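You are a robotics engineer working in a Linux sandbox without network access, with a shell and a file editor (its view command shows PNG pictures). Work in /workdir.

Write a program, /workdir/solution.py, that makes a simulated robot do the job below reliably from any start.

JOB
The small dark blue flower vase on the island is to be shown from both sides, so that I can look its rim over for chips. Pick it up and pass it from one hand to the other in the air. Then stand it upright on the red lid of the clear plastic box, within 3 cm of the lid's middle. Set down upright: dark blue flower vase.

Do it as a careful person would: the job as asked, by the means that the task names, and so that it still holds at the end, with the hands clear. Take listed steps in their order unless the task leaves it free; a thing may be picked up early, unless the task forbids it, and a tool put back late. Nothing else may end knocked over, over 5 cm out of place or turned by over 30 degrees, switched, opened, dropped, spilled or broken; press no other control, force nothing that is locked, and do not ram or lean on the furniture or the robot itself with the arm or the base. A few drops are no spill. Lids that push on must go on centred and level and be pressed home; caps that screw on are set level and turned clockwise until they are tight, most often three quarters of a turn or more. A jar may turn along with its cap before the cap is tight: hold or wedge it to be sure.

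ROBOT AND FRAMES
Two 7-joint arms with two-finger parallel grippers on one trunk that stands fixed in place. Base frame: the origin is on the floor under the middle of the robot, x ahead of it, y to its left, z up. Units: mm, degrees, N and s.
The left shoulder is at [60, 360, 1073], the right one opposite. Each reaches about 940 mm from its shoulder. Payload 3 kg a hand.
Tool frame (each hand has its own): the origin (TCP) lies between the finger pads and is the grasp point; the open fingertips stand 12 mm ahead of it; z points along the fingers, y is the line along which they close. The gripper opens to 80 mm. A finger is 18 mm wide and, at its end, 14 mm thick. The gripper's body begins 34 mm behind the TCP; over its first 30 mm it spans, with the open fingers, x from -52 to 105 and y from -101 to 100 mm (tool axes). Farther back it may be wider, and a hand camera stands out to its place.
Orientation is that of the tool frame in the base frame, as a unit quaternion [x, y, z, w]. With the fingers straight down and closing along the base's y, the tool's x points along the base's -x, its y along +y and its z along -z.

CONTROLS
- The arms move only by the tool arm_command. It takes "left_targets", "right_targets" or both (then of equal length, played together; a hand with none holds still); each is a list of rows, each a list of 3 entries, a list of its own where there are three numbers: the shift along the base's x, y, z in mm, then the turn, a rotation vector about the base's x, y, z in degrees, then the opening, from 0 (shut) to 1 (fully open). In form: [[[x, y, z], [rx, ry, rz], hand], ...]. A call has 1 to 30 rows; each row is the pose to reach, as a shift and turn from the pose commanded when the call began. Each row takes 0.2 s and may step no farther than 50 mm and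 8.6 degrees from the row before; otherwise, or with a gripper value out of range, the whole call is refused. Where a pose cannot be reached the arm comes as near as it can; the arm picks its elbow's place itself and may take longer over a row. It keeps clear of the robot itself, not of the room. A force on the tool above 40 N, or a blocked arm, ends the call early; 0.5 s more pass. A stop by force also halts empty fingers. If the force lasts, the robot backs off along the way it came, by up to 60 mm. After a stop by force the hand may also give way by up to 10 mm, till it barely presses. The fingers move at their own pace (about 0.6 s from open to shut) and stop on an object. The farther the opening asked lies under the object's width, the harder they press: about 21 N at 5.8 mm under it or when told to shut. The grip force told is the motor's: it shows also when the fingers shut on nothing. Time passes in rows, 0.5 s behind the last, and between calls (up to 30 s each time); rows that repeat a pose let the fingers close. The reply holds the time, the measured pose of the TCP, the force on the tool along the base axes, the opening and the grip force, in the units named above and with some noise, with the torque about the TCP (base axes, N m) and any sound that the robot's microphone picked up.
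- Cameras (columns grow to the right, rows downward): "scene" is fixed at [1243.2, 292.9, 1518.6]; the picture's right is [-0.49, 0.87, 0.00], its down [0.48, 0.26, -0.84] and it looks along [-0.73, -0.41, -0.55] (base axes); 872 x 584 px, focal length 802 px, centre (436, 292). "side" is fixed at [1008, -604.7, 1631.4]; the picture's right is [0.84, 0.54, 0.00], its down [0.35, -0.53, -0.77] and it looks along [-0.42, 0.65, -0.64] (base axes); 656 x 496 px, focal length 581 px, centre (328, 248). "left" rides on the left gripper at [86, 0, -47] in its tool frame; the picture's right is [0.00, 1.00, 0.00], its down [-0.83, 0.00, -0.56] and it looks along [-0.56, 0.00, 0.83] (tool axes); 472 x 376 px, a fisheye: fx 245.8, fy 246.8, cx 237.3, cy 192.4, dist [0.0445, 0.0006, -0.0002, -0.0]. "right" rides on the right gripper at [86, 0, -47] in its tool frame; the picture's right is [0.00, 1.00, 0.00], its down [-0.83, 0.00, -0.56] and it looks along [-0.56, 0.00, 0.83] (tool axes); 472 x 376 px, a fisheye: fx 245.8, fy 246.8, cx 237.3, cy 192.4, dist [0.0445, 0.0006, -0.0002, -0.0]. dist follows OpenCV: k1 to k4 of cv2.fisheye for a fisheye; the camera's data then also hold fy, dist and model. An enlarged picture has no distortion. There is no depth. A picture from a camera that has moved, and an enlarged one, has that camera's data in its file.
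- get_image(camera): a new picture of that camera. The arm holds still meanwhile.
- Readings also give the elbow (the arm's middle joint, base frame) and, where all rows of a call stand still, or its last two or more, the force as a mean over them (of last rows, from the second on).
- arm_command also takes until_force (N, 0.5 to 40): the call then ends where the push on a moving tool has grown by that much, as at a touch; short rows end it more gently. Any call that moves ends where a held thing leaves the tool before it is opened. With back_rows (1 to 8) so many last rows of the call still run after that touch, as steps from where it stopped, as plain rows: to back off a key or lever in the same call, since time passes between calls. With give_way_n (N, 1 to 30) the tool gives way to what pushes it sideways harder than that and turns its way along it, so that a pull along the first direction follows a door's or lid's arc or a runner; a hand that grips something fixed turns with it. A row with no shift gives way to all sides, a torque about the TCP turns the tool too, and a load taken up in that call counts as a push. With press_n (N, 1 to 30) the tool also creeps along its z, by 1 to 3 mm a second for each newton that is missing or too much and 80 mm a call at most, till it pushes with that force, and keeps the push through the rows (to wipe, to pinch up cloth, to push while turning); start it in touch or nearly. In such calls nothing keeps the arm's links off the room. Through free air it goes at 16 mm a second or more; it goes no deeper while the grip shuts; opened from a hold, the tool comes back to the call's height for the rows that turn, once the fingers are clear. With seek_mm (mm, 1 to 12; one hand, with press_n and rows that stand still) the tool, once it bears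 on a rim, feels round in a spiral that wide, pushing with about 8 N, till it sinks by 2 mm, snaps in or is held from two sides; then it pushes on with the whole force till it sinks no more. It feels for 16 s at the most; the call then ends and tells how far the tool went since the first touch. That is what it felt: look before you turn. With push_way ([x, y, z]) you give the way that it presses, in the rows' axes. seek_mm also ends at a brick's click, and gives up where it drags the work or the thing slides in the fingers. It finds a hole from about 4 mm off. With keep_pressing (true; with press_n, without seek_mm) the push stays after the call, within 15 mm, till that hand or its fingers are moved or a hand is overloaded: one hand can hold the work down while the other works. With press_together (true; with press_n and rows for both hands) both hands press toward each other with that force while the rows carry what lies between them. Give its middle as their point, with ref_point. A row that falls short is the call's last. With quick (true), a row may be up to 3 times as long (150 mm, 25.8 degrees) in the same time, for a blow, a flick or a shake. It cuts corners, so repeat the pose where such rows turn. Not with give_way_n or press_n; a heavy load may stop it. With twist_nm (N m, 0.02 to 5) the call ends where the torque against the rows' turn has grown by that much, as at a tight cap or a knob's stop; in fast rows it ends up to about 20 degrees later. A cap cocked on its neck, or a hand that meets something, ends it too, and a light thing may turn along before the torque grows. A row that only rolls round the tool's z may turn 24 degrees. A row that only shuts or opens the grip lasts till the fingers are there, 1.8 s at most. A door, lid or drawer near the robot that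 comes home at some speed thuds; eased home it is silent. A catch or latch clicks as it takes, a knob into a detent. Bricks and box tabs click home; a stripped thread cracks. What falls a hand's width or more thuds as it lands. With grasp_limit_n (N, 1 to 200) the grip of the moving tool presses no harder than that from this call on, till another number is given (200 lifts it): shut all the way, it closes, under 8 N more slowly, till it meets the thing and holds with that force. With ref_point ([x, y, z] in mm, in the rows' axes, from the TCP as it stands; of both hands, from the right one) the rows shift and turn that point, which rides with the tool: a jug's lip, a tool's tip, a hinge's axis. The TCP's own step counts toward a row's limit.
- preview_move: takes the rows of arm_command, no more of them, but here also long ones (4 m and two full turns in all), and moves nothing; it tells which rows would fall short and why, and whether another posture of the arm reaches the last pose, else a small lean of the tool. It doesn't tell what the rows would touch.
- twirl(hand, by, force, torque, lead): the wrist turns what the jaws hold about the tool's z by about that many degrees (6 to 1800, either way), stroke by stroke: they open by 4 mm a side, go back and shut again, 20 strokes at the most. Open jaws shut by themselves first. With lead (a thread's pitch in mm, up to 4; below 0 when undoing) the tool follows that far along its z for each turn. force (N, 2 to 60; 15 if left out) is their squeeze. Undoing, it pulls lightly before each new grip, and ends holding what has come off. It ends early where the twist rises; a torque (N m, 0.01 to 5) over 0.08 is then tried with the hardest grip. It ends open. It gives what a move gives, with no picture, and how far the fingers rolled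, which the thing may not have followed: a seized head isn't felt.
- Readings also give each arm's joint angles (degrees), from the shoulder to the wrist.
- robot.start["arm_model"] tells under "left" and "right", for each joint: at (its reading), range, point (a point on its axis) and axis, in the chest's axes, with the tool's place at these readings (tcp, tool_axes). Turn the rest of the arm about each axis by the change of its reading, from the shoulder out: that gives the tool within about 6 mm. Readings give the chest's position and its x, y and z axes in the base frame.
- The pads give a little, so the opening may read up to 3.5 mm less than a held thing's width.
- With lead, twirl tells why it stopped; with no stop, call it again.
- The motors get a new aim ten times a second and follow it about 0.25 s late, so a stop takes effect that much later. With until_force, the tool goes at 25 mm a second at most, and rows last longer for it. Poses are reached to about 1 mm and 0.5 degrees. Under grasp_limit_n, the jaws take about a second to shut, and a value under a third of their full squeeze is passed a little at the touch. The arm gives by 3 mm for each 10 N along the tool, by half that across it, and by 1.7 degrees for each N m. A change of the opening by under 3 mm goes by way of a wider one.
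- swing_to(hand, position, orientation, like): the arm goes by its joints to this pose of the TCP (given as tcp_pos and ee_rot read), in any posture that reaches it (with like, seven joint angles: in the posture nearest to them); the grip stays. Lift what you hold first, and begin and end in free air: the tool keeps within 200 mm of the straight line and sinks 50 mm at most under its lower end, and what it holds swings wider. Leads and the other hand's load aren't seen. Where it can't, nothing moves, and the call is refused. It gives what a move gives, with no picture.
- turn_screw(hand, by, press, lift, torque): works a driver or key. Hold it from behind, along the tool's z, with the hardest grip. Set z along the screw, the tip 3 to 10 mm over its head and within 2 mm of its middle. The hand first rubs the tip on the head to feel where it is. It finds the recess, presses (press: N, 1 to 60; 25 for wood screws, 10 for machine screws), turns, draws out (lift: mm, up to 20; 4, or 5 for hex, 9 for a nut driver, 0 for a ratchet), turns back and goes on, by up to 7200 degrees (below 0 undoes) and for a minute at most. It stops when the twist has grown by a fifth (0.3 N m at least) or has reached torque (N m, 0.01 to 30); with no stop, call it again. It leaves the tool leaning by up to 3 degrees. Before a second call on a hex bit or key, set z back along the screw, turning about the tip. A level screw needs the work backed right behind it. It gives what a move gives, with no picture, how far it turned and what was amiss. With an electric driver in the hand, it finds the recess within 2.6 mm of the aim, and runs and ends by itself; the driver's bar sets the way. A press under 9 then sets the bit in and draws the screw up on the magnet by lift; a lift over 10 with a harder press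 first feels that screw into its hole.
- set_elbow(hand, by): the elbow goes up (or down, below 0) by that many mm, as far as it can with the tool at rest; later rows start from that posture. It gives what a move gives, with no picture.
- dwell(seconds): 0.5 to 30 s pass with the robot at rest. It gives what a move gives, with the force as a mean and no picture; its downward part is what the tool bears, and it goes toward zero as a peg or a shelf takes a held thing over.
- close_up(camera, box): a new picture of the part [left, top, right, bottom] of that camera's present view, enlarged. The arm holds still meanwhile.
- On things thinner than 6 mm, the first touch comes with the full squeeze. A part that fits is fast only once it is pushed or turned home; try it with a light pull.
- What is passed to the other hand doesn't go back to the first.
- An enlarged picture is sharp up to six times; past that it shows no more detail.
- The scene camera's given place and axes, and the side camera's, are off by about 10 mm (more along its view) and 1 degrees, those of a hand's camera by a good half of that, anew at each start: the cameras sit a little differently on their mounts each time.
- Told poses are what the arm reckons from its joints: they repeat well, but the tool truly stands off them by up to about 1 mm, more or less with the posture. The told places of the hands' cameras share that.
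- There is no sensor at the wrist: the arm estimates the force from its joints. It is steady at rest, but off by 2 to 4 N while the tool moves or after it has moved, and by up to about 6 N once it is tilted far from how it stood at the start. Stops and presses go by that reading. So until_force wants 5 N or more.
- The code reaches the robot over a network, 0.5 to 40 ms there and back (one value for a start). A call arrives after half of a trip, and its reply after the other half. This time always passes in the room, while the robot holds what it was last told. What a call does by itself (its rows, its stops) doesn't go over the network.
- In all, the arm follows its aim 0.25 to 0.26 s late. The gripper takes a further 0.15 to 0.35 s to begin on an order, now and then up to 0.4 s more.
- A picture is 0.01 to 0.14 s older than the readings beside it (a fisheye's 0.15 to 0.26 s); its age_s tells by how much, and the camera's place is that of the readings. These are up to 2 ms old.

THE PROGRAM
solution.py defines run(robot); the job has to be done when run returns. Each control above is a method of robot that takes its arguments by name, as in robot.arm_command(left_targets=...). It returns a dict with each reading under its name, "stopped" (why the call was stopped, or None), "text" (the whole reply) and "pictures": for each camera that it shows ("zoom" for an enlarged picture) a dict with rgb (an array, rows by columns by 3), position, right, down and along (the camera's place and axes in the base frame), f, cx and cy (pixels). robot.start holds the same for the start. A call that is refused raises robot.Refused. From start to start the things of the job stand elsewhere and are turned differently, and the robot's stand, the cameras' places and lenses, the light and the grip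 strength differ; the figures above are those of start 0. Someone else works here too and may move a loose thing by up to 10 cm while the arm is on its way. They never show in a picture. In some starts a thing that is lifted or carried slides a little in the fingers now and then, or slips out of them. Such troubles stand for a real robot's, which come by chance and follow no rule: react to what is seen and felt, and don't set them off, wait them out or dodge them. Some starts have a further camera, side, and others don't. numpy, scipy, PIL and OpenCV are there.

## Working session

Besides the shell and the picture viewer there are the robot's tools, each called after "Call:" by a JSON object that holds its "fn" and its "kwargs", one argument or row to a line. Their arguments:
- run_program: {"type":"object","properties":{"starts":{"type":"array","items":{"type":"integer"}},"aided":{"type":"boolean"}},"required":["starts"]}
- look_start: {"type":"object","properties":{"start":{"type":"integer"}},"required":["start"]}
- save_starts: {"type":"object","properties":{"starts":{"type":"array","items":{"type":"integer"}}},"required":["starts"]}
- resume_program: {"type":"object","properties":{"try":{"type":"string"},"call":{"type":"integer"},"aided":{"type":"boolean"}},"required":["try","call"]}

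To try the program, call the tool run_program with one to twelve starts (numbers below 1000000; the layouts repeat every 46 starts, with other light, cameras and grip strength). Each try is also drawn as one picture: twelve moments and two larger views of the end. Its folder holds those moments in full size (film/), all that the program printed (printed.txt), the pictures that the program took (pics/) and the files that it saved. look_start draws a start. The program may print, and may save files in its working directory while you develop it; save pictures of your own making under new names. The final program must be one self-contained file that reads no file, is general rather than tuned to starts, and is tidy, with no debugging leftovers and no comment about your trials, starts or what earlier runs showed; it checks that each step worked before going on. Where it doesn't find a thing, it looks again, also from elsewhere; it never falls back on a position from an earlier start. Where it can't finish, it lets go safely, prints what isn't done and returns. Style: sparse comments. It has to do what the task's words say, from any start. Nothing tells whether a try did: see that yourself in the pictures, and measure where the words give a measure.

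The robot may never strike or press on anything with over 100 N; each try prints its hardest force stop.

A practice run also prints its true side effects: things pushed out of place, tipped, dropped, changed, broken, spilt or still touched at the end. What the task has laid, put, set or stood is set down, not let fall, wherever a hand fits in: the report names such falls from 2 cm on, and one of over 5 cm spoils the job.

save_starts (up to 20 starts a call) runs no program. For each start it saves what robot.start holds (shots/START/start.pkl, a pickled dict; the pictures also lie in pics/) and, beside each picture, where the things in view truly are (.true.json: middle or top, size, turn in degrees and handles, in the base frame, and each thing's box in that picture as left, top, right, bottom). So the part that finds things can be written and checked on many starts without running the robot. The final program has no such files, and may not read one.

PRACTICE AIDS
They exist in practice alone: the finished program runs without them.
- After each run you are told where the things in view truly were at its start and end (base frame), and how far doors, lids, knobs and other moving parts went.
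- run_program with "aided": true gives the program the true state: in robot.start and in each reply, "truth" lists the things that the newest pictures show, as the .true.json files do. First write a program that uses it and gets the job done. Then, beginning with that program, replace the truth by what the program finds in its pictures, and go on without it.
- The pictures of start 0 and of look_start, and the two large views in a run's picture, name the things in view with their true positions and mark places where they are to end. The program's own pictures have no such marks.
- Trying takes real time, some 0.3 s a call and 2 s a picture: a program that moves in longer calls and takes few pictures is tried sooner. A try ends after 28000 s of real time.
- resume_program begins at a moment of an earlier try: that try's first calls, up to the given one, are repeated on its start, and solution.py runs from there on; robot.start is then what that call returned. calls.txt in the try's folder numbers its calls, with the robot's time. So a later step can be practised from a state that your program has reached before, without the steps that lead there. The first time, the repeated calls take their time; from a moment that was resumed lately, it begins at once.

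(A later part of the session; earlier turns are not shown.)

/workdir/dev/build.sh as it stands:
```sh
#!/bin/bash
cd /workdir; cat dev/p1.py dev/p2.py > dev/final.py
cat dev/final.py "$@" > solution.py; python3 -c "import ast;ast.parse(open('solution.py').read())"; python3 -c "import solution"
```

```bash
cd /workdir && cat dev/p2.py
```

```text
# ------------------------------------------------------------------ motion

class Setback(Exception):
    """A step didn't work; the job goes on from where things now are."""


class Stuck(Exception):
    """The job can't be finished."""


def aim(heading, dip):
    """Tool axes for fingers that point to the heading and dip below level, camera on top."""
    return yaw(heading) @ pitch(dip) @ np.array([[0, 0, 1], [0, -1, 0], [1, 0, 0]])


def backed(tool, back, up=0):
    return tool.moved(up * UP - back * tool.z)


def grasp_at(height, dip, spin=0, roll=0, short=0):
    """A tool pose in the vase's frame."""
    return backed(Pose((height - BELLY) * UP, aim(roll, dip) @ yaw(spin)), short)


def path(start, waypoints, step, degrees=7):
    poses = []
    for a, b in zip([start, *waypoints], waypoints):
        spin = Rotation.from_matrix(b.R @ a.R.T).as_rotvec()
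        n = max(np.linalg.norm(b.p - a.p) / step, np.degrees(np.linalg.norm(spin)) / degrees, 1)
        n = int(np.ceil(n - 1e-6))
        poses += [Pose(a.p + (b.p - a.p) * k / n, turn(spin * k / n) @ a.R) for k in range(1, n + 1)]
    return poses


def swept(start, waypoints):
    """The first leg takes the wrist straight there; the TCP's own line may leave the arm's reach."""
    wrists = path(start * WRIST, [waypoints[0] * WRIST], 400, 20)
    return [pose * WRIST.inverse() for pose in wrists] + list(waypoints[1:])


def lowest(vase):
    return vase(VASE_POINTS)[:, 2].min()


def raised(vase, level):
    return vase.moved((level - lowest(vase)) * UP)


def upright(vase):
    axis = np.cross(vase.z, UP) + 1e-9
    return Pose(vase.p, turn(unit(axis) * np.radians(vase.tilt)) @ vase.R)


def radius_at(height):
    return np.interp(height, *zip(*PROFILE))


def surface(boxes):
    points = [corners(*[np.linspace(a, b, int((b - a) / 25) + 2) for a, b in zip(*box)]) for box in boxes]
    return np.vstack([p[((p == box[0]) | (p == box[1])).any(1)] for p, box in zip(points, boxes)])


VASE_POINTS = np.vstack([ring(radius_at(z), z - BELLY, 16) for z in (0, 30, 58, 85, 115)])
NECK_POINT = (NECK - BELLY) * UP
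HAND_POINTS = surface(hand_boxes(80))
LOOKING_DOWN = aim(180, 90)
WRIST = Pose(-210 * UP, np.eye(3))
WRIST_OFFSET, ARM_LENGTH = 88, 716


class Arms:
    def __init__(self, robot):
        self.robot, self.state = robot, dict(robot.start)
        self.opening = dict.fromkeys(HANDS, 1.0)
        self.mount = dict.fromkeys(HANDS, np.zeros(6))
        chest = Pose(np.array(self.state["chest position"]), np.array(self.state["chest axes"]).T)
        self.shoulder = {h: chest(np.array(self.state["arm_model"][h]["point"][1])) for h in HANDS}

    def call(self, name, **arguments):
        reply = getattr(self.robot, name)(**arguments)
        self.state.update(reply)
        return reply

    def tool(self, hand):
        return Pose(np.array(self.state[f"{hand}_tcp_pos"], float),
                    Rotation.from_quat(self.state[f"{hand}_ee_rot"]).as_matrix())

    def width(self, hand):
        return self.state[f"{hand}_grip_width"]

    def holds(self, hand):
        return self.opening[hand] == 0 and self.width(hand) > 15

    def rows(self, hand, poses):
        now = self.tool(hand)
        return {f"{hand}_targets": [
            [(pose.p - now.p).tolist(), Rotation.from_matrix(pose.R @ now.R.T).as_rotvec(degrees=True).tolist(),
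             self.opening[hand]] for pose in poses]}

    def command(self, hand, poses, **options):
        return self.call("arm_command", **self.rows(hand, poses), **options)["stopped"]

    def stretch(self, hand, tool):
        """The least distance from the shoulder to the wrist's joint."""
        x, y, z = (tool * WRIST).local(self.shoulder[hand])
        return np.hypot(np.hypot(x, y) - WRIST_OFFSET, z)

    def reaches(self, hand, waypoints):
        if max(self.stretch(hand, tool) for tool in waypoints) > ARM_LENGTH:
            return False
        poses = path(self.tool(hand), swept(self.tool(hand), waypoints), 400, 60)
        try:
            return "every row is in reach" in self.robot.preview_move(**self.rows(hand, poses))["text"]
        except self.robot.Refused:
            return False

    def way(self, hand, waypoints):
        """The waypoints, where need be led in by the middle of the wrist's turning range, or None."""
        ends = [self.tool(hand).p, waypoints[0].p]
        near = min(ends, key=lambda p: span(p, self.shoulder[hand]))
        middle = Pose(np.r_[near[:2], max(p[2] for p in ends)],
                      aim(self.bearing(hand, near) + 135 * SIDE[hand], 90))
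        return next((way for way in (waypoints, [middle, *waypoints]) if self.reaches(hand, way)), None)

    def travel(self, hand, goal, **options):
        self.move(hand, *self.way(hand, [goal]) or [goal], **options)

    def move(self, hand, *waypoints, step=40, slack=6, **options):
        rest = swept(self.tool(hand), waypoints)
        while rest:
            poses = path(self.tool(hand), rest, step)
            stopped = self.command(hand, poses[:30], **options)
            if stopped:
                raise Setback(f"the {hand} hand was stopped: {stopped}")
            if np.linalg.norm(self.tool(hand).p - poses[:30][-1].p) > slack:
                raise Setback(f"the {hand} hand fell short")
            rest = poses[30:]

    def grip(self, hand, width):
        self.opening[hand] = min(width / 80, 1.0)
        self.command(hand, [self.tool(hand)] * 3)

    def release(self, hand):
        """Open by steps, so that the pads don't drag what they held."""
        width = self.width(hand)
        for wider in (width + 5, width + 14, 80):
            self.grip(hand, wider)

    def look(self, *hands):
        self.call("dwell", seconds=0.5)
        views = []
        for hand in hands:
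            picture = self.call("get_image", camera=hand)["pictures"][hand]
            view = View(picture, hand, {h: self.tool(h) for h in HANDS}, {h: self.width(h) for h in HANDS})
            views.append(view.mounted(self.mount[hand]))
        return views

    def bearing(self, hand, points):
        d = points - self.shoulder[hand]
        return np.degrees(np.arctan2(d[..., 1], d[..., 0]))

    def headings(self, hand, point):
        """Headings across the forearm; pointed along it, a level hand has its wrist on the counter."""
        return [self.bearing(hand, point) - SIDE[hand] * a for a in (40, 50, 32, 60, 25, 72)]


# ----------------------------------------------------------------- the job

Meeting = namedtuple("Meeting", "spot headings")
Plan = namedtuple("Plan", "hand vase grasp route meeting", defaults=[None])

GIVING, FINGER_GAP = 104, 24  # the taking hand holds just under the waist, which stops a slide
GIVING_GRASP, TAKING_GRASP = grasp_at(GIVING, 8), grasp_at(GIVING - FINGER_GAP, 5)
STANDING_GRASPS = [grasp_at(NECK, dip) for dip in (8, 35, 60)]
RAISING_GRASPS = [grasp_at(NECK, dip, spin, short=4) for dip, spin in ((8, 0), (25, 180), (45, 180), (25, 0))]
FETCHING_GRASPS = [grasp_at(BELLY, dip, spin, roll, short=8) for roll in (0, -12, 12, -24, 24)
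                   for dip in (-10, -25, 5, -40, 15, -55) for spin in (0, 180)]
CARRY_HEIGHT, PASS_HEIGHT = 25, 56
CEILINGS = (50, 135)  # routes that stay low come first: the vase stays upright after a short fall
SLIDE_ROOM = 14


class Job:
    def __init__(self, robot):
        self.arms = Arms(robot)
        self.counter = self.vase = None
        self.in_hand, self.seen_width = {}, {}
        self.passed = False

    def do(self):
        self.survey(self.calibrate())
        for _ in range(10):
            try:
                self.handle()
            except Setback as setback:
                print(f"Looking again, as {setback}.")
            self.let_go()
            self.survey()
            if self.passed and self.stands_on_lid():
                return
        raise Stuck("it didn't work in ten attempts")

    def handle(self):
        plan = self.pick()
        self.carry(plan.hand, plan.route)
        if plan.vase.tilt > 45 > self.vase.tilt:
            self.straighten(plan.hand)
        if plan.meeting:
            self.pass_over(plan.meeting)
        if self.passed and self.vase.tilt < 45:
            self.place()

    def stands_on_lid(self):
        lid = self.counter.lid
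        return self.vase.tilt < 10 and span(self.vase.p, lid.p) < 22 and lowest(self.vase) > lid.p[2] - 15

    # -- looking

    def calibrate(self):
        """Find how the hand cameras sit and how high the counter is; gives the views taken."""
        arms = self.arms
        for _ in range(3):
            views, heights, bare = [], [], []
            for hand in HANDS:
                arms.mount[hand] = np.zeros(6)
                pair = arms.look(hand)
                outward = SIDE[hand] if abs(arms.tool(hand).p[1]) < 420 else -SIDE[hand]
                arms.move(hand, arms.tool(hand).moved([0, 80 * outward, 0]), slack=30)
                pair += arms.look(hand)
                found = parallax([view.mounted(np.zeros(6), masked=False) for view in pair],
                                 arms.shoulder[hand][2] - 170)
                if found:
                    arms.mount[hand] = mount_error(pair, found[0])
                    views += [view.mounted(arms.mount[hand]) for view in pair]
                    heights.append(found[1] + pair[0].eye[2] - pair[0].picture["position"][2])
                    bare.append(found[2])
            if len(heights) == 2 and np.ptp(heights) < 8:
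                bare = np.vstack(bare)
                bare[:, 2] = np.mean(heights)
                self.counter = Counter(np.mean(heights), bare)
                return views
            for hand in HANDS:
                arms.move(hand, arms.tool(hand).moved([60, 0, 0]), slack=100)
        raise Stuck("the counter can't be made out")

    def hover(self, middle, apart):
        """Bring the hands high over the counter, to either side of the middle."""
        for hand in sorted(HANDS, key=lambda h: SIDE[h] * (self.arms.tool(h).p[1] - middle[1])):
            side = SIDE[hand]
            place = [np.clip(middle[0] - 150, 450, 700), side * np.clip(side * middle[1] + apart, -60, 600),
                     self.counter.height + 310]
            try:
                self.arms.travel(hand, Pose(np.array(place), LOOKING_DOWN), slack=80)
            except Setback as setback:
                print(f"Going on from here, as {setback}.")

    def survey(self, views=None):
        counter = self.counter
        middle = self.vase.p if self.vase else counter.grid.mean((0, 1))
        for shift in ((0, 0), (-100, -150), (-100, 150), (120, 0), (0, -300), (0, 300)):
            if not views:
                self.hover(middle + [*shift, 0], 230)
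                views = self.arms.look(*HANDS)
            counter.chart_extent(views)
            lid, score = counter.find_lid(views)
            if score > 0.5:
                counter.lid = lid
            if counter.lid:
                vase, score = counter.find_vase(views, middle + [*shift, 0])
                if score > 0.6:
                    self.vase = vase
                    counter.chart_things(views, vase)
                    return
            views = None
        raise Stuck("the vase can't be found" if counter.lid else "the red lid can't be found")

    def track(self, hand):
        """Look at the vase till it is seen at rest."""
        for _ in range(8):
            views, last = self.arms.look(hand), self.vase
            vase, score = search_vase(views, [last], (10, 10, 0))
            if score < 0.5 or span(vase.p, last.p) > 4:
                spins = (0,) if last.tilt < 45 else range(-40, 41, 20)
                guesses = [Pose(last.p + shift, yaw(spin) @ last.R) for spin in spins
                           for shift in corners(range(-100, 101, 50), range(-100, 101, 50), [0])]
                vase, score = best([(vase, score), search_vase(views, guesses, (25, 25, 0))])
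            moved = np.linalg.norm(vase(NECK_POINT) - last(NECK_POINT))
            if score < (0.25 if moved < 6 else 0.4):
                raise Setback("the vase isn't seen where it was")
            self.vase = Pose(np.r_[vase.p[:2], last.p[2]],
                             last.R if last.tilt < 45 else lying(heading_of(vase)))
            if moved < 4:
                self.counter.follow_lid(views)
                return
        raise Setback("the vase doesn't come to rest")

    def held(self, hand):
        if not self.arms.holds(hand):
            raise Setback(f"the vase isn't in the {hand} hand")
        self.vase = self.arms.tool(hand) * self.in_hand[hand]
        return self.vase

    def sense_held(self, hand, swings=(0,)):
        """See how the vase sits in the fingers, where it may have slid or swung."""
        views = self.arms.look(*HANDS)
        tool, vase = self.arms.tool(hand), self.held(hand)
        guesses = [tool * Pose(ORIGIN, pitch(a)) * self.in_hand[hand] for a in swings]
        vase, score = search_vase(views, guesses, (0, 0, 25), HELD_DOUBT, vase.local(tool.p))
        if score > 0.3:
            self.in_hand[hand] = tool.inverse() * vase
        self.seen_width[hand] = self.arms.width(hand)
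        return views

    # -- planning

    def roomy(self, tool, margin=4):
        points = tool(HAND_POINTS)
        return min(self.counter.clearance(points), points[:, 2].min() - self.counter.height) > margin

    def clear(self, tools, margin=4):
        return all(self.roomy(tool, margin) for tool in path(tools[0], tools, 20, 15))

    def route(self, hand, vase, grasp, goal, ceiling, before=()):
        """Poses of the vase on a low, clear way to above the goal, or None."""
        counter, arms = self.counter, self.arms
        turns = [goal.R] if vase.tilt < 45 else [vase.R, goal.R]
        poses = path(vase, [Pose(np.r_[goal.p[:2], vase.p[2]], R) for R in turns], 15)
        level = max(lowest(vase), counter.support(vase.p) + CARRY_HEIGHT)
        route = [raised(vase, level)]

        def room(pose):
            return counter.clearance(pose(VASE_POINTS) - SLIDE_ROOM * UP)

        least = min(6, room(route[0]) - 0.5)
        for pose in poses:
            before_rise = level
            while room(raised(pose, level)) < least or not self.roomy(raised(pose, level) * grasp, 6):
                level += 4
                if level > counter.height + ceiling:
                    return None
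            if level > before_rise:
                route.append(raised(route[-1], level))
            route.append(raised(pose, level))
            if arms.stretch(hand, route[-1] * grasp) > ARM_LENGTH:
                return None
        checked = route[::-len(route) // 10][::-1]
        return route if arms.reaches(hand, [*before, *[pose * grasp for pose in checked]]) else None

    def resting(self, spot, R, height=0):
        return raised(Pose(spot, R), self.counter.height + height)

    def approach(self, vase, grasp):
        """The hand's stations on its way to the vase."""
        tool = vase * grasp
        level = np.hypot(*tool.z[:2]) if vase.tilt < 45 else 0
        return [backed(tool, 130, 70 + 60 * level), backed(tool, 90, 70 * level),
                backed(tool, 70, 10 * level), backed(tool, 38), tool]

    def way_to(self, hand, vase, grasp):
        stations = self.approach(vase, grasp)
        if self.arms.stretch(hand, stations[-1]) < ARM_LENGTH and self.clear(stations, 3):
            return self.arms.way(hand, stations)

    def taking(self, meeting):
        """The right hand's poses: waiting, ready and round the vase."""
        tool = self.resting(meeting.spot, yaw(meeting.headings["right"]), PASS_HEIGHT) * TAKING_GRASP
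        return [backed(tool, 190, 150), backed(tool, 70, 20), tool]

    def meetings(self):
        """Roomy places in reach of both hands, the best first."""
        counter, arms, spots = self.counter, self.arms, self.counter.spots
        options = [{h: skew - 83 * SIDE[h] for h in HANDS} for skew in (0, -7, 7, -14, 14)]
        costs = 4.0 * np.arange(len(options))[:, None] + 0.1 * span(spots, counter.lid.p)
        for (k, headings), hand in product(enumerate(options), HANDS):
            wrists = spots + 150 * UP - 210 * yaw(headings[hand])[:, 0]
            costs[k] += 4 * np.maximum(np.linalg.norm(wrists - arms.shoulder[hand], axis=1) - 755, 0)
            costs[k] += 10 * np.maximum(35 - SIDE[hand] * (arms.bearing(hand, spots) - headings[hand]), 0)
        for i in counter.free_spots(self.vase.p, costs.min(0), 12):
            meeting = Meeting(spots[i], options[costs[:, i].argmin()])
            tools = self.taking(meeting)
            if self.clear(tools, 6) and arms.way("right", tools):
                yield meeting

    def spots_for(self, hand, point):
        """Roomy places near the point, in easy reach of the hand."""
        spots = self.counter.spots
        cost = 3 * np.maximum(span(spots, self.arms.shoulder[hand]) - 770, 0) + 0.7 * span(spots, point)
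        return spots[list(self.counter.free_spots(point, cost, 6))]

    def standing_takes(self, hand, grasps):
        for grasp, heading in product(grasps, self.arms.headings(hand, self.vase.p)):
            vase = Pose(self.vase.p, yaw(heading))
            way = self.way_to(hand, vase, grasp)
            if way:
                yield vase, grasp, way

    def passing(self, ceiling):
        for vase, grasp, way in self.standing_takes("left", [GIVING_GRASP]):
            for meeting in self.meetings():
                goal = Pose(meeting.spot, yaw(meeting.headings["left"]))
                route = self.route("left", vase, grasp, goal, ceiling, way)
                if route:
                    yield Plan("left", vase, grasp, route, meeting)

    def shifting(self, hand, vase, grasp, way, goals, ceiling):
        for goal in goals:
            if self.clear(self.approach(goal, grasp)[2:], 3):
                route = self.route(hand, vase, grasp, goal, ceiling, way)
                if route:
                    yield Plan(hand, vase, grasp, route)

    def bringing(self, hand, ceiling):
        """Plans that stand the vase where the left hand can take it for the pass."""
        spots = [m.spot for m in islice(self.meetings(), 5) if span(m.spot, self.vase.p) > 30]
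        goals = [self.resting(spot, yaw(a)) for spot in spots for a in self.arms.headings(hand, spot)]
        for take in self.standing_takes(hand, STANDING_GRASPS):
            yield from self.shifting(hand, *take, goals, ceiling)

    def raising(self, hand, vase, ceiling):
        """Plans that stand the fallen vase up."""
        goals = [self.resting(spot, yaw(self.arms.bearing(hand, spot) - SIDE[hand] * a))
                 for spot in self.spots_for(hand, vase.p) for a in (45, 70, 100, 20, -45, -80)]
        for grasp in RAISING_GRASPS:
            way = self.way_to(hand, vase, grasp)
            if way:
                yield from self.shifting(hand, vase, grasp, way, goals, ceiling)

    def fetching(self, hand, ceiling):
        """Plans that lay the fallen vase where it can be stood up."""
        vase = self.vase
        goals = [self.resting(spot, lying(heading_of(vase) + a))
                 for spot in self.spots_for(hand, vase.p) for a in (0, -45, 45, -90, 90)]
        takes = ((grasp, self.way_to(hand, vase, grasp)) for grasp in FETCHING_GRASPS)
        for grasp, way in islice((take for take in takes if take[1]), 4):
            for plan in self.shifting(hand, vase, grasp, way, goals, ceiling):
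                if any(self.raising(hand, self.resting(*plan.route[-1]), CEILINGS[-1])):
                    yield plan

    def plan(self):
        """Once the vase has been passed over, only the right hand takes it."""
        hands = ["right"] if self.passed else HANDS
        if self.vase.tilt > 45:
            self.hover(self.vase.p - [150, 0, 0], 450)
            plans = [self.raising(hand, self.vase, ceiling) for ceiling, hand in product(CEILINGS, hands)]
            plans += [self.fetching(hand, ceiling) for ceiling, hand in product(CEILINGS, hands)]
        elif self.passed:
            plans = [(Plan("right", vase, grasp, [vase.moved(CARRY_HEIGHT * UP)])
                      for vase, grasp, _ in self.standing_takes("right", STANDING_GRASPS))]
        else:
            plans = [source for ceiling in CEILINGS
                     for source in (self.passing(ceiling), *[self.bringing(hand, ceiling) for hand in hands])]
        for plan in chain(*plans):
            return plan
        raise Stuck("there is no safe way to take the vase")

    # -- handling

    def pick(self):
        arms = self.arms
        for _ in range(5):
            plan = self.plan()
            hand, self.vase = plan.hand, plan.vase
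            if plan.meeting:
                arms.travel("right", self.taking(plan.meeting)[0])
            for k in range(4):
                arms.travel(hand, self.approach(self.vase, plan.grasp)[k], step=(40, 25, 20, 15)[k])
                self.track(hand)
                if span(self.vase(NECK_POINT), plan.vase(NECK_POINT)) > 15:
                    arms.move(hand, backed(arms.tool(hand), 20 * k, 35 * k))
                    break
            else:
                arms.move(hand, self.vase * plan.grasp, step=10, until_force=12)
                arms.grip(hand, 0)
                self.in_hand[hand], self.seen_width[hand] = plan.grasp.inverse(), arms.width(hand)
                if abs(arms.width(hand) - 2 * radius_at(plan.grasp.p[2] + BELLY)) > 6:
                    arms.release(hand)
                    raise Setback("the fingers didn't close round the vase")
                return plan._replace(route=[self.vase.moved(plan.route[0].p - plan.vase.p), *plan.route[1:]])
        raise Setback("the vase keeps moving")

    def carry(self, hand, route):
        """Follow the route in short legs; a changed opening tells that the vase has slid."""
        for i in range(0, len(route), 4):
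            leg = route[i:i + 4]
            if abs(self.arms.width(hand) - self.seen_width[hand]) > 0.9:
                self.sense_held(hand)
                leg = route[max(i - 1, 0):i + 4]
            self.arms.move(hand, *[pose * self.in_hand[hand].inverse() for pose in leg], step=18)
            self.held(hand)

    def straighten(self, hand):
        """The vase may have swung in the fingers while it was raised."""
        self.sense_held(hand, swings=range(-40, 41, 10))
        vase = self.held(hand)
        route = self.route(hand, vase, self.in_hand[hand].inverse(), upright(vase), CEILINGS[-1])
        self.carry(hand, route or [])

    def pass_over(self, meeting):
        arms = self.arms
        waiting, ready, _ = self.taking(meeting)
        arms.move("right", waiting, ready, step=30)
        self.carry("left", [raised(self.held("left"), self.counter.height + PASS_HEIGHT)])
        self.sense_held("left")
        vase = self.held("left")
        giving = vase.local(arms.tool("left").p)[2]
        if not -20 < giving + BELLY - GIVING < 6 or vase.tilt > 8:
            raise Setback("the vase has shifted in the left hand")
        tool = Pose(vase((giving - FINGER_GAP) * UP), ready.R)
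        arms.move("right", backed(tool, 45), tool, step=12, until_force=12)
        self.in_hand["right"] = arms.tool("right").inverse() * self.held("left")
        arms.grip("right", 0)
        self.held("left")
        if not 24 < arms.width("right") < 52:
            arms.release("right")
            raise Setback("the right hand didn't get hold of the vase")
        arms.release("left")
        self.held("right")
        self.passed = True
        arms.move("left", backed(arms.tool("left"), 60), backed(arms.tool("left"), 120, 50), step=30)

    def place(self):
        """Carry the vase over the middle of the lid and see that it is there."""
        arms, counter = self.arms, self.counter
        for _ in range(4):
            counter.follow_lid(self.sense_held("right"))
            vase, tool, lid = self.held("right"), arms.tool("right"), counter.lid
            if span(vase.p, lid.p) < 6 and vase.tilt < 4:
                return
            grasp = self.in_hand["right"].inverse()
            now = np.degrees(np.arctan2(tool.z[1], tool.z[0]))
            headings = sorted(arms.headings("right", lid.p), key=lambda heading: abs(heading - now))
            goals = [Pose(lid.p, yaw(heading - now) @ upright(vase).R) for heading in headings]
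            route = next(filter(None, (self.route("right", vase, grasp, goal, CEILINGS[-1])
                                       for goal in goals)), None)
            if not route:
                raise Setback("the right hand has no safe way to the lid")
            self.carry("right", route)

    def set_down(self, hand):
        """Lower the vase till its support is felt."""
        arms = self.arms
        vase = self.held(hand)
        gap = lowest(vase) - self.counter.support(vase.p)
        if gap > 7:
            arms.command(hand, path(arms.tool(hand), [arms.tool(hand).moved((7 - gap) * UP)], 5), until_force=9)
        pushes = [arms.call("dwell", seconds=0.5)[f"{hand}_contact_force"][2]]
        while len(pushes) < 14 and arms.holds(hand) and pushes[-1] < min(np.median(pushes) + 4.5, 12):
            arms.command(hand, [arms.tool(hand).moved(-1.5 * UP)] * 3)
            pushes.append(arms.state[f"{hand}_contact_force"][2])

    def let_go(self):
        """Set down what is held, open both hands and draw them back."""
        arms = self.arms
        for hand in HANDS:
            if arms.holds(hand):
                self.set_down(hand)
                arms.release(hand)
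            elif arms.opening[hand] < 1:
                arms.grip(hand, 80)
        for hand in HANDS:
            tool = arms.tool(hand)
            rise = self.counter.height + 250 - tool.p[2]
            if rise > 0:
                out = backed(tool, 55, 10)
                arms.command(hand, path(tool, [out], 15) + path(out, [backed(tool, 70, rise)], 35))


def run(robot):
    job = Job(robot)
    try:
        job.do()
        print("Done: the vase went from hand to hand and stands on the lid.")
    except (Stuck, Setback, robot.Refused) as reason:
        if job.counter:
            job.let_go()
        missing = "standing it on the lid" if job.passed else "passing the vase over and standing it on the lid"
        print(f"Not done: {missing}, as {reason}.")
```

```bash
cd /workdir && cat dev/debug.py; echo ------; cat dev/cfg.py; echo ------; cat dev/drop.py; echo -----; cat dev/virt.py; ls runs | tail -30; dev/build.sh dev/debug.py
```

```text
# ---- development wrapper
import pickle, time, traceback, sys
LOG=[]; OUT=[]; JOB=[None]
_print=print
def print(*a): OUT.append('## '+' '.join(map(str,a))); _print(*a)
def note(*a): OUT.append(' '.join(map(str,a)))
def tru(st,n):
    t=[t for t in st.get('truth') or [] if n in t['name']]
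    return (t[0]['centre'],t[0]['tilt'],t[0]['yaw']) if t else None
def fmt(p): return None if p is None else '%s tilt %.0f hd %.0f'%(np.round(p(27.5*UP),1).tolist(),p.tilt,heading_of(p))
_call=Arms.call
def call(self,name,**kw):
    r=_call(self,name,**kw); st=self.state
    if name=='get_image':
        c=kw['camera']; LOG.append((sys._getframe(2).f_code.co_name,c,r['pictures'][c],{k:v for k,v in st.items() if k not in('pictures','text','arm_model')}))
    if name=='arm_command':
        h='left' if 'left_targets' in kw else 'right'
        snd=[l for l in r['text'].split('\n') if 'sound' in l]
        note('  t%.1f'%st['t'],h,len(kw[h+'_targets']),st[h+'_tcp_pos'],'w',st['left_grip_width'],st['right_grip_width'],'F',st[h+'_contact_force'],'elb',st[h+'_elbow'][2],'T',tru(st,'vase'),(r['stopped'] or '')[:80],*snd)
    return r
Arms.call=call
def wrap(cls,name,show):
    f=getattr(cls,name)
    def g(self,*a,**k):
        t=time.process_time()
        r=f(self,*a,**k); note(name,'%.1fs'%(time.process_time()-t),show(self,r,a)); return r
    setattr(cls,name,g)
_search=search
def search(views,shape,guesses,within,*a):
    r=_search(views,shape,guesses,within,*a)
    if within[0]!=40 and shape is VASE or len(guesses)==9: note('    search',shape.tone,len(guesses),r[0] and r[0].p.round(1).tolist(),'tilt %.1f'%r[0].tilt,'%.2f'%r[1])
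    return r
V=lambda s,r,a:(fmt(s.vase),'T',tru(s.arms.state,'vase'))
wrap(Job,'calibrate',lambda s,r,a:(round(s.counter.height,1),[s.arms.mount[h][:3].round(1).tolist() for h in HANDS]))
wrap(Job,'survey',lambda s,r,a:(V(s,r,a),s.counter.lid.p.round(1).tolist(),tru(s.arms.state,'lid')))
wrap(Counter,'find_vase',lambda s,r,a:(fmt(r[0]),round(float(r[1]),2)))
wrap(Counter,'find_lid',lambda s,r,a:round(float(r[1]),2))
wrap(Job,'track',V); wrap(Job,'sense_held',lambda s,r,a:(fmt(s.held(a[0])),'h %.1f'%(s.in_hand[a[0]].inverse().p[2]+30),'T',tru(s.arms.state,'vase'))); wrap(Job,'set_down',V)
wrap(Job,'plan',lambda s,r,a:(r.hand,fmt(r.vase),'grasp',r.grasp.z.round(2).tolist(),r.grasp.p.round().tolist(),r.meeting,len(r.route)))
wrap(Arms,'reaches',lambda s,r,a:(a[0],len(a[1]),r))
_init=Job.__init__
def init(self,robot): _init(self,robot); JOB[0]=self
Job.__init__=init
_run=run
def run(robot):
    try: _run(robot)
    except Exception: print(traceback.format_exc())
    finally:
        j=JOB[0]
        pickle.dump({'log':LOG,'mount':j.arms.mount,'z0':j.counter and j.counter.height,'bare':j.counter and j.counter.bare_points},open('log.pkl','wb')); open('out.txt','w').write('\n'.join(OUT)+'\n')
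wrap(Counter,'follow_lid',lambda s,r,a:(s.lid.p.round(1).tolist(),tru(JOB[0].arms.state,'lid')))
------
SEED=1;P_RIGHT=1.0;TILT=0
------

# ---- development only: let the vase fall once, to practise the recovery
import os
_command=Arms.command
DROP={'n':0,'done':False,'rs':None}
def command(self,hand,poses,**o):
    if DROP['rs'] is None:
        rs=DROP['rs']=np.random.RandomState(int(abs(self.robot.start['left_tcp_pos'][0])*10+SEED))
        DROP['hand']=HANDS[rs.rand()<P_RIGHT]; DROP['at']=rs.randint(0,5) if DROP['hand']=='right' else rs.randint(0,2)
    rs=DROP['rs']
    if not DROP['done'] and hand==DROP['hand'] and self.holds(hand) and sys._getframe(2).f_code.co_name=='carry':
        DROP['n']+=1
        if DROP['n']>DROP['at']:
            DROP['done']=True
            _command(self,hand,poses[:rs.randint(1,len(poses)+1)],**o)
            if self.holds(hand):
                t=self.tool(hand); v=JOB[0].held(hand)
                if TILT:
                    g=Pose(t.p+max(0,JOB[0].counter.height+45-lowest(v))*UP,turn(yaw(rs.rand()*360)[:,0]*np.radians(TILT))@t.R)
                    _command(self,hand,path(t,[g],20))
                print('DROP',hand,DROP['at'],'height',round(lowest(v)-JOB[0].counter.height))
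                self.opening[hand]=0.6; _command(self,hand,[self.tool(hand)]*3)
                _command(self,hand,[self.tool(hand).moved(15*UP)]*3)
                self.opening[hand]=0; _command(self,hand,[self.tool(hand)]*3)
            return 'the held thing left the tool'
    return _command(self,hand,poses,**o)
Arms.command=command
-----

# ---- development only: plan for imagined lying vases, without moving
import random
NP=[0]
def do(self):
    self.survey(self.calibrate()); v0=self.vase.p.copy(); c=self.counter
    pm=self.arms.robot.preview_move
    def count(**k): NP[0]+=1; return pm(**k)
    class R:
        def __getattr__(s,n): return count if n=='preview_move' else getattr(robot0,n)
    robot0=self.arms.robot; self.arms.robot=R()
    m=next(self.meetings()).spot
    self.hover(m-[150,0,0],450); self.hover=lambda *a:None
    rs=np.random.RandomState(int(v0[1])%1000)
    for k in range(N):
        self.passed=k%2==1
        a=rs.rand()*360; r=rs.uniform(20,130)
        self.vase=self.resting(m+r*yaw(a)[:,0]+([0,-40,0] if self.passed else 0),lying(a+rs.randn()*50))
        if c.clearance(self.vase(VASE_POINTS))<0: continue
        NP[0]=0; t=time.process_time(); n=len(OUT)
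        try:
            p=self.plan(); kind='raise' if p.route[-1].tilt<45 else 'fetch'
            res=f'{p.hand} {kind} g{[i for i,g in enumerate(RAISING_GRASPS+FETCHING_GRASPS) if g is p.grasp]} to {p.route[-1].p[:2].round()} top {lowest(p.route[-1])-c.height:.0f}'
        except Stuck: res='NONE'
        del OUT[n:]
        print('passed' if self.passed else 'before',self.vase.p[:2].round(),'hd %.0f'%heading_of(self.vase),'d',[int(span(self.vase.p,self.arms.shoulder[h])) for h in HANDS],'box %.0f'%c.clearance(self.vase(VASE_POINTS)),res,'previews',NP[0],'%.1fs'%(time.process_time()-t))
Job.do=do
011_start5
011_start7
012_start0
012_start10
012_start11
012_start12
012_start13
012_start14
012_start15
012_start2
012_start4
012_start6
012_start8
012_start9
013_start15
013_start16
013_start18
013_start19
013_start2
013_start20
013_start22
013_start23
014_start0
014_start17
015_start15
015_start16
015_start2
015_start20
015_start22
015_start23
```

Call:
{"fn": "run_program", "kwargs": {
  "starts": [1,2,15,18,21,24,25,26,27,28,29,3],
  "aided": true
}}

```text
start 1: the program ran to its end; ended at 147 s after 120 calls; force stops 0; side effects: none; picture: runs/016_start1/film.png
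truly, at the start (base frame, mm): dark blue bud vase middle [860.0, 16.0, 972.0], turned -90.0 degrees; lid middle [820.0, -234.0, 973.0], turned -90.0 degrees
truly, at the end (base frame, mm): dark blue bud vase middle [820.0, -234.0, 1036.0], turned -116.0 degrees; lid middle [820.0, -234.0, 973.0], turned -90.0 degrees; vent key middle [781.0, -502.0, 920.0], slid to -0.0 (shut 0.0, open 2.0); food box middle [820.0, -234.0, 944.0], turned -90.0 degrees
truly, parts that move: vent key slides from 0 (shut) to 2 (open) mm: -0 at the start, -0 to -0 on the way, -0 at the end; island utensil drawer slides from 0 (shut) to 360 (open) mm: 0 at the start, 0 to 0 on the way, 0 at the end; island spoon drawer slides from 0 (shut) to 360 (open) mm: 0 at the start, 0 to 0 on the way, 0 at the end
Looking again, as the left hand was stopped: stopped in row 5 (left hand): the held thing left the tool; the commanded pose is now the measured one.
Done: the vase went from hand to hand and stands on the lid.

start 2: the program ran to its end; ended at 112 s after 100 calls; force stops 0; side effects: none; picture: runs/016_start2/film.png
truly, at the start (base frame, mm): dark blue bud vase middle [860.0, -10.0, 972.0], turned -90.0 degrees; lid middle [820.0, -260.0, 973.0], turned -90.0 degrees
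truly, at the end (base frame, mm): dark blue bud vase middle [817.0, -260.0, 1036.0], turned -123.0 degrees; lid middle [820.0, -260.0, 973.0], turned -90.0 degrees; vent key middle [781.0, -502.0, 920.0], slid to -0.0 (shut 0.0, open 2.0); food box middle [820.0, -260.0, 944.0], turned -90.0 degrees
truly, parts that move: vent key slides from 0 (shut) to 2 (open) mm: -0 at the start, -0 to -0 on the way, -0 at the end; island utensil drawer slides from 0 (shut) to 360 (open) mm: 0 at the start, 0 to 0 on the way, 0 at the end; island spoon drawer slides from 0 (shut) to 360 (open) mm: 0 at the start, 0 to 0 on the way, 0 at the end
Done: the vase went from hand to hand and stands on the lid.

start 15: the program ran to its end; ended at 99 s after 80 calls; force stops 0; side effects: none; picture: runs/016_start15/film.png
truly, at the start (base frame, mm): dark blue bud vase middle [905.0, 100.0, 972.0], turned -90.0 degrees; lid middle [865.0, -150.0, 973.0], turned -90.0 degrees; food box middle [865.0, -150.0, 944.0], turned -90.0 degrees
truly, at the end (base frame, mm): dark blue bud vase middle [865.0, -145.0, 1036.0], turned -124.0 degrees; lid middle [865.0, -150.0, 973.0], turned -90.0 degrees; vent key middle [731.0, -552.0, 920.0], slid to -0.0 (shut 0.0, open 2.0); food box middle [865.0, -150.0, 944.0], turned -90.0 degrees
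truly, parts that move: vent key slides from 0 (shut) to 2 (open) mm: -0 at the start, -0 to -0 on the way, -0 at the end; island utensil drawer slides from 0 (shut) to 360 (open) mm: 0 at the start, 0 to 0 on the way, 0 at the end; island spoon drawer slides from 0 (shut) to 360 (open) mm: 0 at the start, 0 to 0 on the way, 0 at the end
Done: the vase went from hand to hand and stands on the lid.

start 18: the program ran to its end; ended at 169 s after 135 calls; force stops 0; side effects: none; picture: runs/016_start18/film.png
truly, at the start (base frame, mm): dark blue bud vase middle [810.0, 34.0, 972.0], turned -90.0 degrees; lid middle [770.0, -216.0, 973.0], turned -90.0 degrees; food box middle [770.0, -216.0, 944.0], turned -90.0 degrees
truly, at the end (base frame, mm): dark blue bud vase middle [769.0, -211.0, 1036.0], turned -127.0 degrees; lid middle [770.0, -216.0, 973.0], turned -90.0 degrees; vent key middle [731.0, -552.0, 920.0], slid to -0.0 (shut 0.0, open 2.0); food box middle [770.0, -216.0, 944.0], turned -90.0 degrees
truly, parts that move: vent key slides from 0 (shut) to 2 (open) mm: -0 at the start, -0 to -0 on the way, -0 at the end; island utensil drawer slides from 0 (shut) to 360 (open) mm: 0 at the start, 0 to 0 on the way, 0 at the end; island spoon drawer slides from 0 (shut) to 360 (open) mm: 0 at the start, 0 to 0 on the way, 0 at the end
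Looking again, as the vase has shifted in the left hand.
Done: the vase went from hand to hand and stands on the lid.

start 21: the program ran to its end; ended at 101 s after 82 calls; force stops 0; side effects: none; picture: runs/016_start21/film.png
truly, at the start (base frame, mm): dark blue bud vase middle [810.0, 303.0, 972.0], turned -90.0 degrees; lid middle [770.0, 53.0, 973.0], turned -90.0 degrees; food box middle [770.0, 53.0, 944.0], turned -90.0 degrees
truly, at the end (base frame, mm): dark blue bud vase middle [775.0, 51.0, 1036.0], turned -127.0 degrees; lid middle [770.0, 53.0, 973.0], turned -90.0 degrees; food box middle [770.0, 53.0, 944.0], turned -90.0 degrees
truly, parts that move: island utensil drawer slides from 0 (shut) to 360 (open) mm: 0 at the start, 0 to 0 on the way, 0 at the end
Done: the vase went from hand to hand and stands on the lid.

start 24: the program ran to its end; ended at 98 s after 79 calls; force stops 0; side effects: none; picture: runs/016_start24/film.png
truly, at the start (base frame, mm): dark blue bud vase middle [810.0, 4.0, 972.0], turned -90.0 degrees; lid middle [770.0, -246.0, 973.0], turned -90.0 degrees; food box middle [770.0, -246.0, 944.0], turned -90.0 degrees
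truly, at the end (base frame, mm): dark blue bud vase middle [766.0, -240.0, 1036.0], turned -110.0 degrees; lid middle [770.0, -246.0, 973.0], turned -90.0 degrees; vent key middle [731.0, -602.0, 920.0], slid to -0.0 (shut 0.0, open 2.0); food box middle [770.0, -246.0, 944.0], turned -90.0 degrees
truly, parts that move: island utensil drawer slides from 0 (shut) to 360 (open) mm: 0 at the start, 0 to 0 on the way, 0 at the end; island spoon drawer slides from 0 (shut) to 360 (open) mm: 0 at the start, 0 to 0 on the way, 0 at the end; vent key slides from 0 (shut) to 2 (open) mm: -0 at the start, -0 to -0 on the way, -0 at the end
Done: the vase went from hand to hand and stands on the lid.

start 25: the program ran to its end; ended at 98 s after 79 calls; force stops 0; side effects: none; picture: runs/016_start25/film.png
truly, at the start (base frame, mm): dark blue bud vase middle [760.0, 248.0, 972.0], turned -90.0 degrees; lid middle [720.0, -2.0, 973.0], turned -90.0 degrees; food box middle [720.0, -2.0, 944.0], turned -90.0 degrees
truly, at the end (base frame, mm): dark blue bud vase middle [719.0, -3.0, 1036.0], turned -127.0 degrees; lid middle [720.0, -2.0, 973.0], turned -90.0 degrees; food box middle [720.0, -2.0, 944.0], turned -90.0 degrees
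truly, parts that move: vent key slides from 0 (shut) to 2 (open) mm: -0 at the start, -0 to -0 on the way, -0 at the end; island utensil drawer slides from 0 (shut) to 360 (open) mm: 0 at the start, 0 to 0 on the way, 0 at the end
Done: the vase went from hand to hand and stands on the lid.

start 26: the program ran to its end; ended at 92 s after 75 calls; force stops 0; side effects: none; picture: runs/016_start26/film.png
truly, at the start (base frame, mm): dark blue bud vase middle [810.0, 69.0, 972.0], turned -90.0 degrees; lid middle [770.0, -181.0, 973.0], turned -90.0 degrees; food box middle [770.0, -181.0, 944.0], turned -90.0 degrees; vent key middle [731.0, -552.0, 920.0], slid to -0.0 (shut 0.0, open 2.0)
truly, at the end (base frame, mm): dark blue bud vase middle [771.0, -177.0, 1036.0], turned -111.0 degrees; lid middle [770.0, -181.0, 973.0], turned -90.0 degrees; vent key middle [731.0, -552.0, 920.0], slid to -0.0 (shut 0.0, open 2.0); food box middle [770.0, -181.0, 944.0], turned -90.0 degrees
truly, parts that move: vent key slides from 0 (shut) to 2 (open) mm: -0 at the start, -0 to -0 on the way, -0 at the end; island utensil drawer slides from 0 (shut) to 360 (open) mm: 0 at the start, 0 to 0 on the way, 0 at the end; island spoon drawer slides from 0 (shut) to 360 (open) mm: 0 at the start, 0 to 0 on the way, 0 at the end
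Done: the vase went from hand to hand and stands on the lid.

start 27: the program ran to its end; ended at 153 s after 133 calls; force stops 0; side effects: none; picture: runs/016_start27/film.png
truly, at the start (base frame, mm): dark blue bud vase middle [921.0, 150.0, 972.0], turned -90.0 degrees; lid middle [881.0, -100.0, 973.0], turned -90.0 degrees; food box middle [881.0, -100.0, 944.0], turned -90.0 degrees; vent key middle [781.0, -502.0, 920.0], slid to -0.0 (shut 0.0, open 2.0)
truly, at the end (base frame, mm): dark blue bud vase middle [872.0, -92.0, 1036.0], turned -104.0 degrees; lid middle [881.0, -100.0, 973.0], turned -90.0 degrees; vent key middle [781.0, -502.0, 920.0], slid to -0.0 (shut 0.0, open 2.0); food box middle [881.0, -100.0, 944.0], turned -90.0 degrees
truly, parts that move: vent key slides from 0 (shut) to 2 (open) mm: -0 at the start, -0 to -0 on the way, -0 at the end; island utensil drawer slides from 0 (shut) to 360 (open) mm: 0 at the start, 0 to 0 on the way, 0 at the end; island spoon drawer slides from 0 (shut) to 360 (open) mm: 0 at the start, 0 to 0 on the way, 0 at the end
Looking again, as the left hand was stopped: stopped in row 5 (left hand): the held thing left the tool; the commanded pose is now the measured one.
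Done: the vase went from hand to hand and stands on the lid.

start 28: the program ran to its end; ended at 114 s after 104 calls; force stops 0; side effects: none; picture: runs/016_start28/film.png
truly, at the start (base frame, mm): dark blue bud vase middle [750.0, 150.0, 972.0], turned -90.0 degrees; lid middle [710.0, -100.0, 973.0], turned -90.0 degrees; food box middle [710.0, -100.0, 944.0], turned -90.0 degrees; vent key middle [731.0, -502.0, 920.0], slid to -0.0 (shut 0.0, open 2.0)
truly, at the end (base frame, mm): dark blue bud vase middle [703.0, -95.0, 1036.0], turned -115.0 degrees; lid middle [710.0, -100.0, 973.0], turned -90.0 degrees; vent key middle [731.0, -502.0, 920.0], slid to -0.0 (shut 0.0, open 2.0); food box middle [710.0, -100.0, 944.0], turned -90.0 degrees
truly, parts that move: vent key slides from 0 (shut) to 2 (open) mm: -0 at the start, -0 to -0 on the way, -0 at the end; island utensil drawer slides from 0 (shut) to 360 (open) mm: 0 at the start, 0 to 0 on the way, 0 at the end; island spoon drawer slides from 0 (shut) to 360 (open) mm: 0 at the start, 0 to 0 on the way, 0 at the end
Done: the vase went from hand to hand and stands on the lid.

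start 29: the program ran to its end; ended at 98 s after 79 calls; force stops 0; side effects: none; picture: runs/016_start29/film.png
truly, at the start (base frame, mm): dark blue bud vase middle [810.0, 55.0, 972.0], turned -90.0 degrees; lid middle [770.0, -195.0, 973.0], turned -90.0 degrees; food box middle [770.0, -195.0, 944.0], turned -90.0 degrees; vent key middle [731.0, -552.0, 920.0], slid to -0.0 (shut 0.0, open 2.0)
truly, at the end (base frame, mm): dark blue bud vase middle [769.0, -190.0, 1036.0], turned -109.0 degrees; lid middle [770.0, -195.0, 973.0], turned -90.0 degrees; vent key middle [731.0, -552.0, 920.0], slid to -0.0 (shut 0.0, open 2.0); food box middle [770.0, -195.0, 944.0], turned -90.0 degrees
truly, parts that move: vent key slides from 0 (shut) to 2 (open) mm: -0 at the start, -0 to -0 on the way, -0 at the end; island utensil drawer slides from 0 (shut) to 360 (open) mm: 0 at the start, 0 to 0 on the way, 0 at the end; island spoon drawer slides from 0 (shut) to 360 (open) mm: 0 at the start, 0 to 0 on the way, 0 at the end
Done: the vase went from hand to hand and stands on the lid.

start 3: the program ran to its end; ended at 109 s after 100 calls; force stops 0; side effects: none; picture: runs/016_start3/film.png
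truly, at the start (base frame, mm): dark blue bud vase middle [810.0, 277.0, 972.0], turned -90.0 degrees; lid middle [770.0, 27.0, 973.0], turned -90.0 degrees
truly, at the end (base frame, mm): dark blue bud vase middle [770.0, 31.0, 1036.0], turned -126.0 degrees; lid middle [770.0, 27.0, 973.0], turned -90.0 degrees; food box middle [770.0, 27.0, 944.0], turned -90.0 degrees
truly, parts that move: island utensil drawer slides from 0 (shut) to 360 (open) mm: 0 at the start, 0 to 0 on the way, 0 at the end
Done: the vase went from hand to hand and stands on the lid.
```

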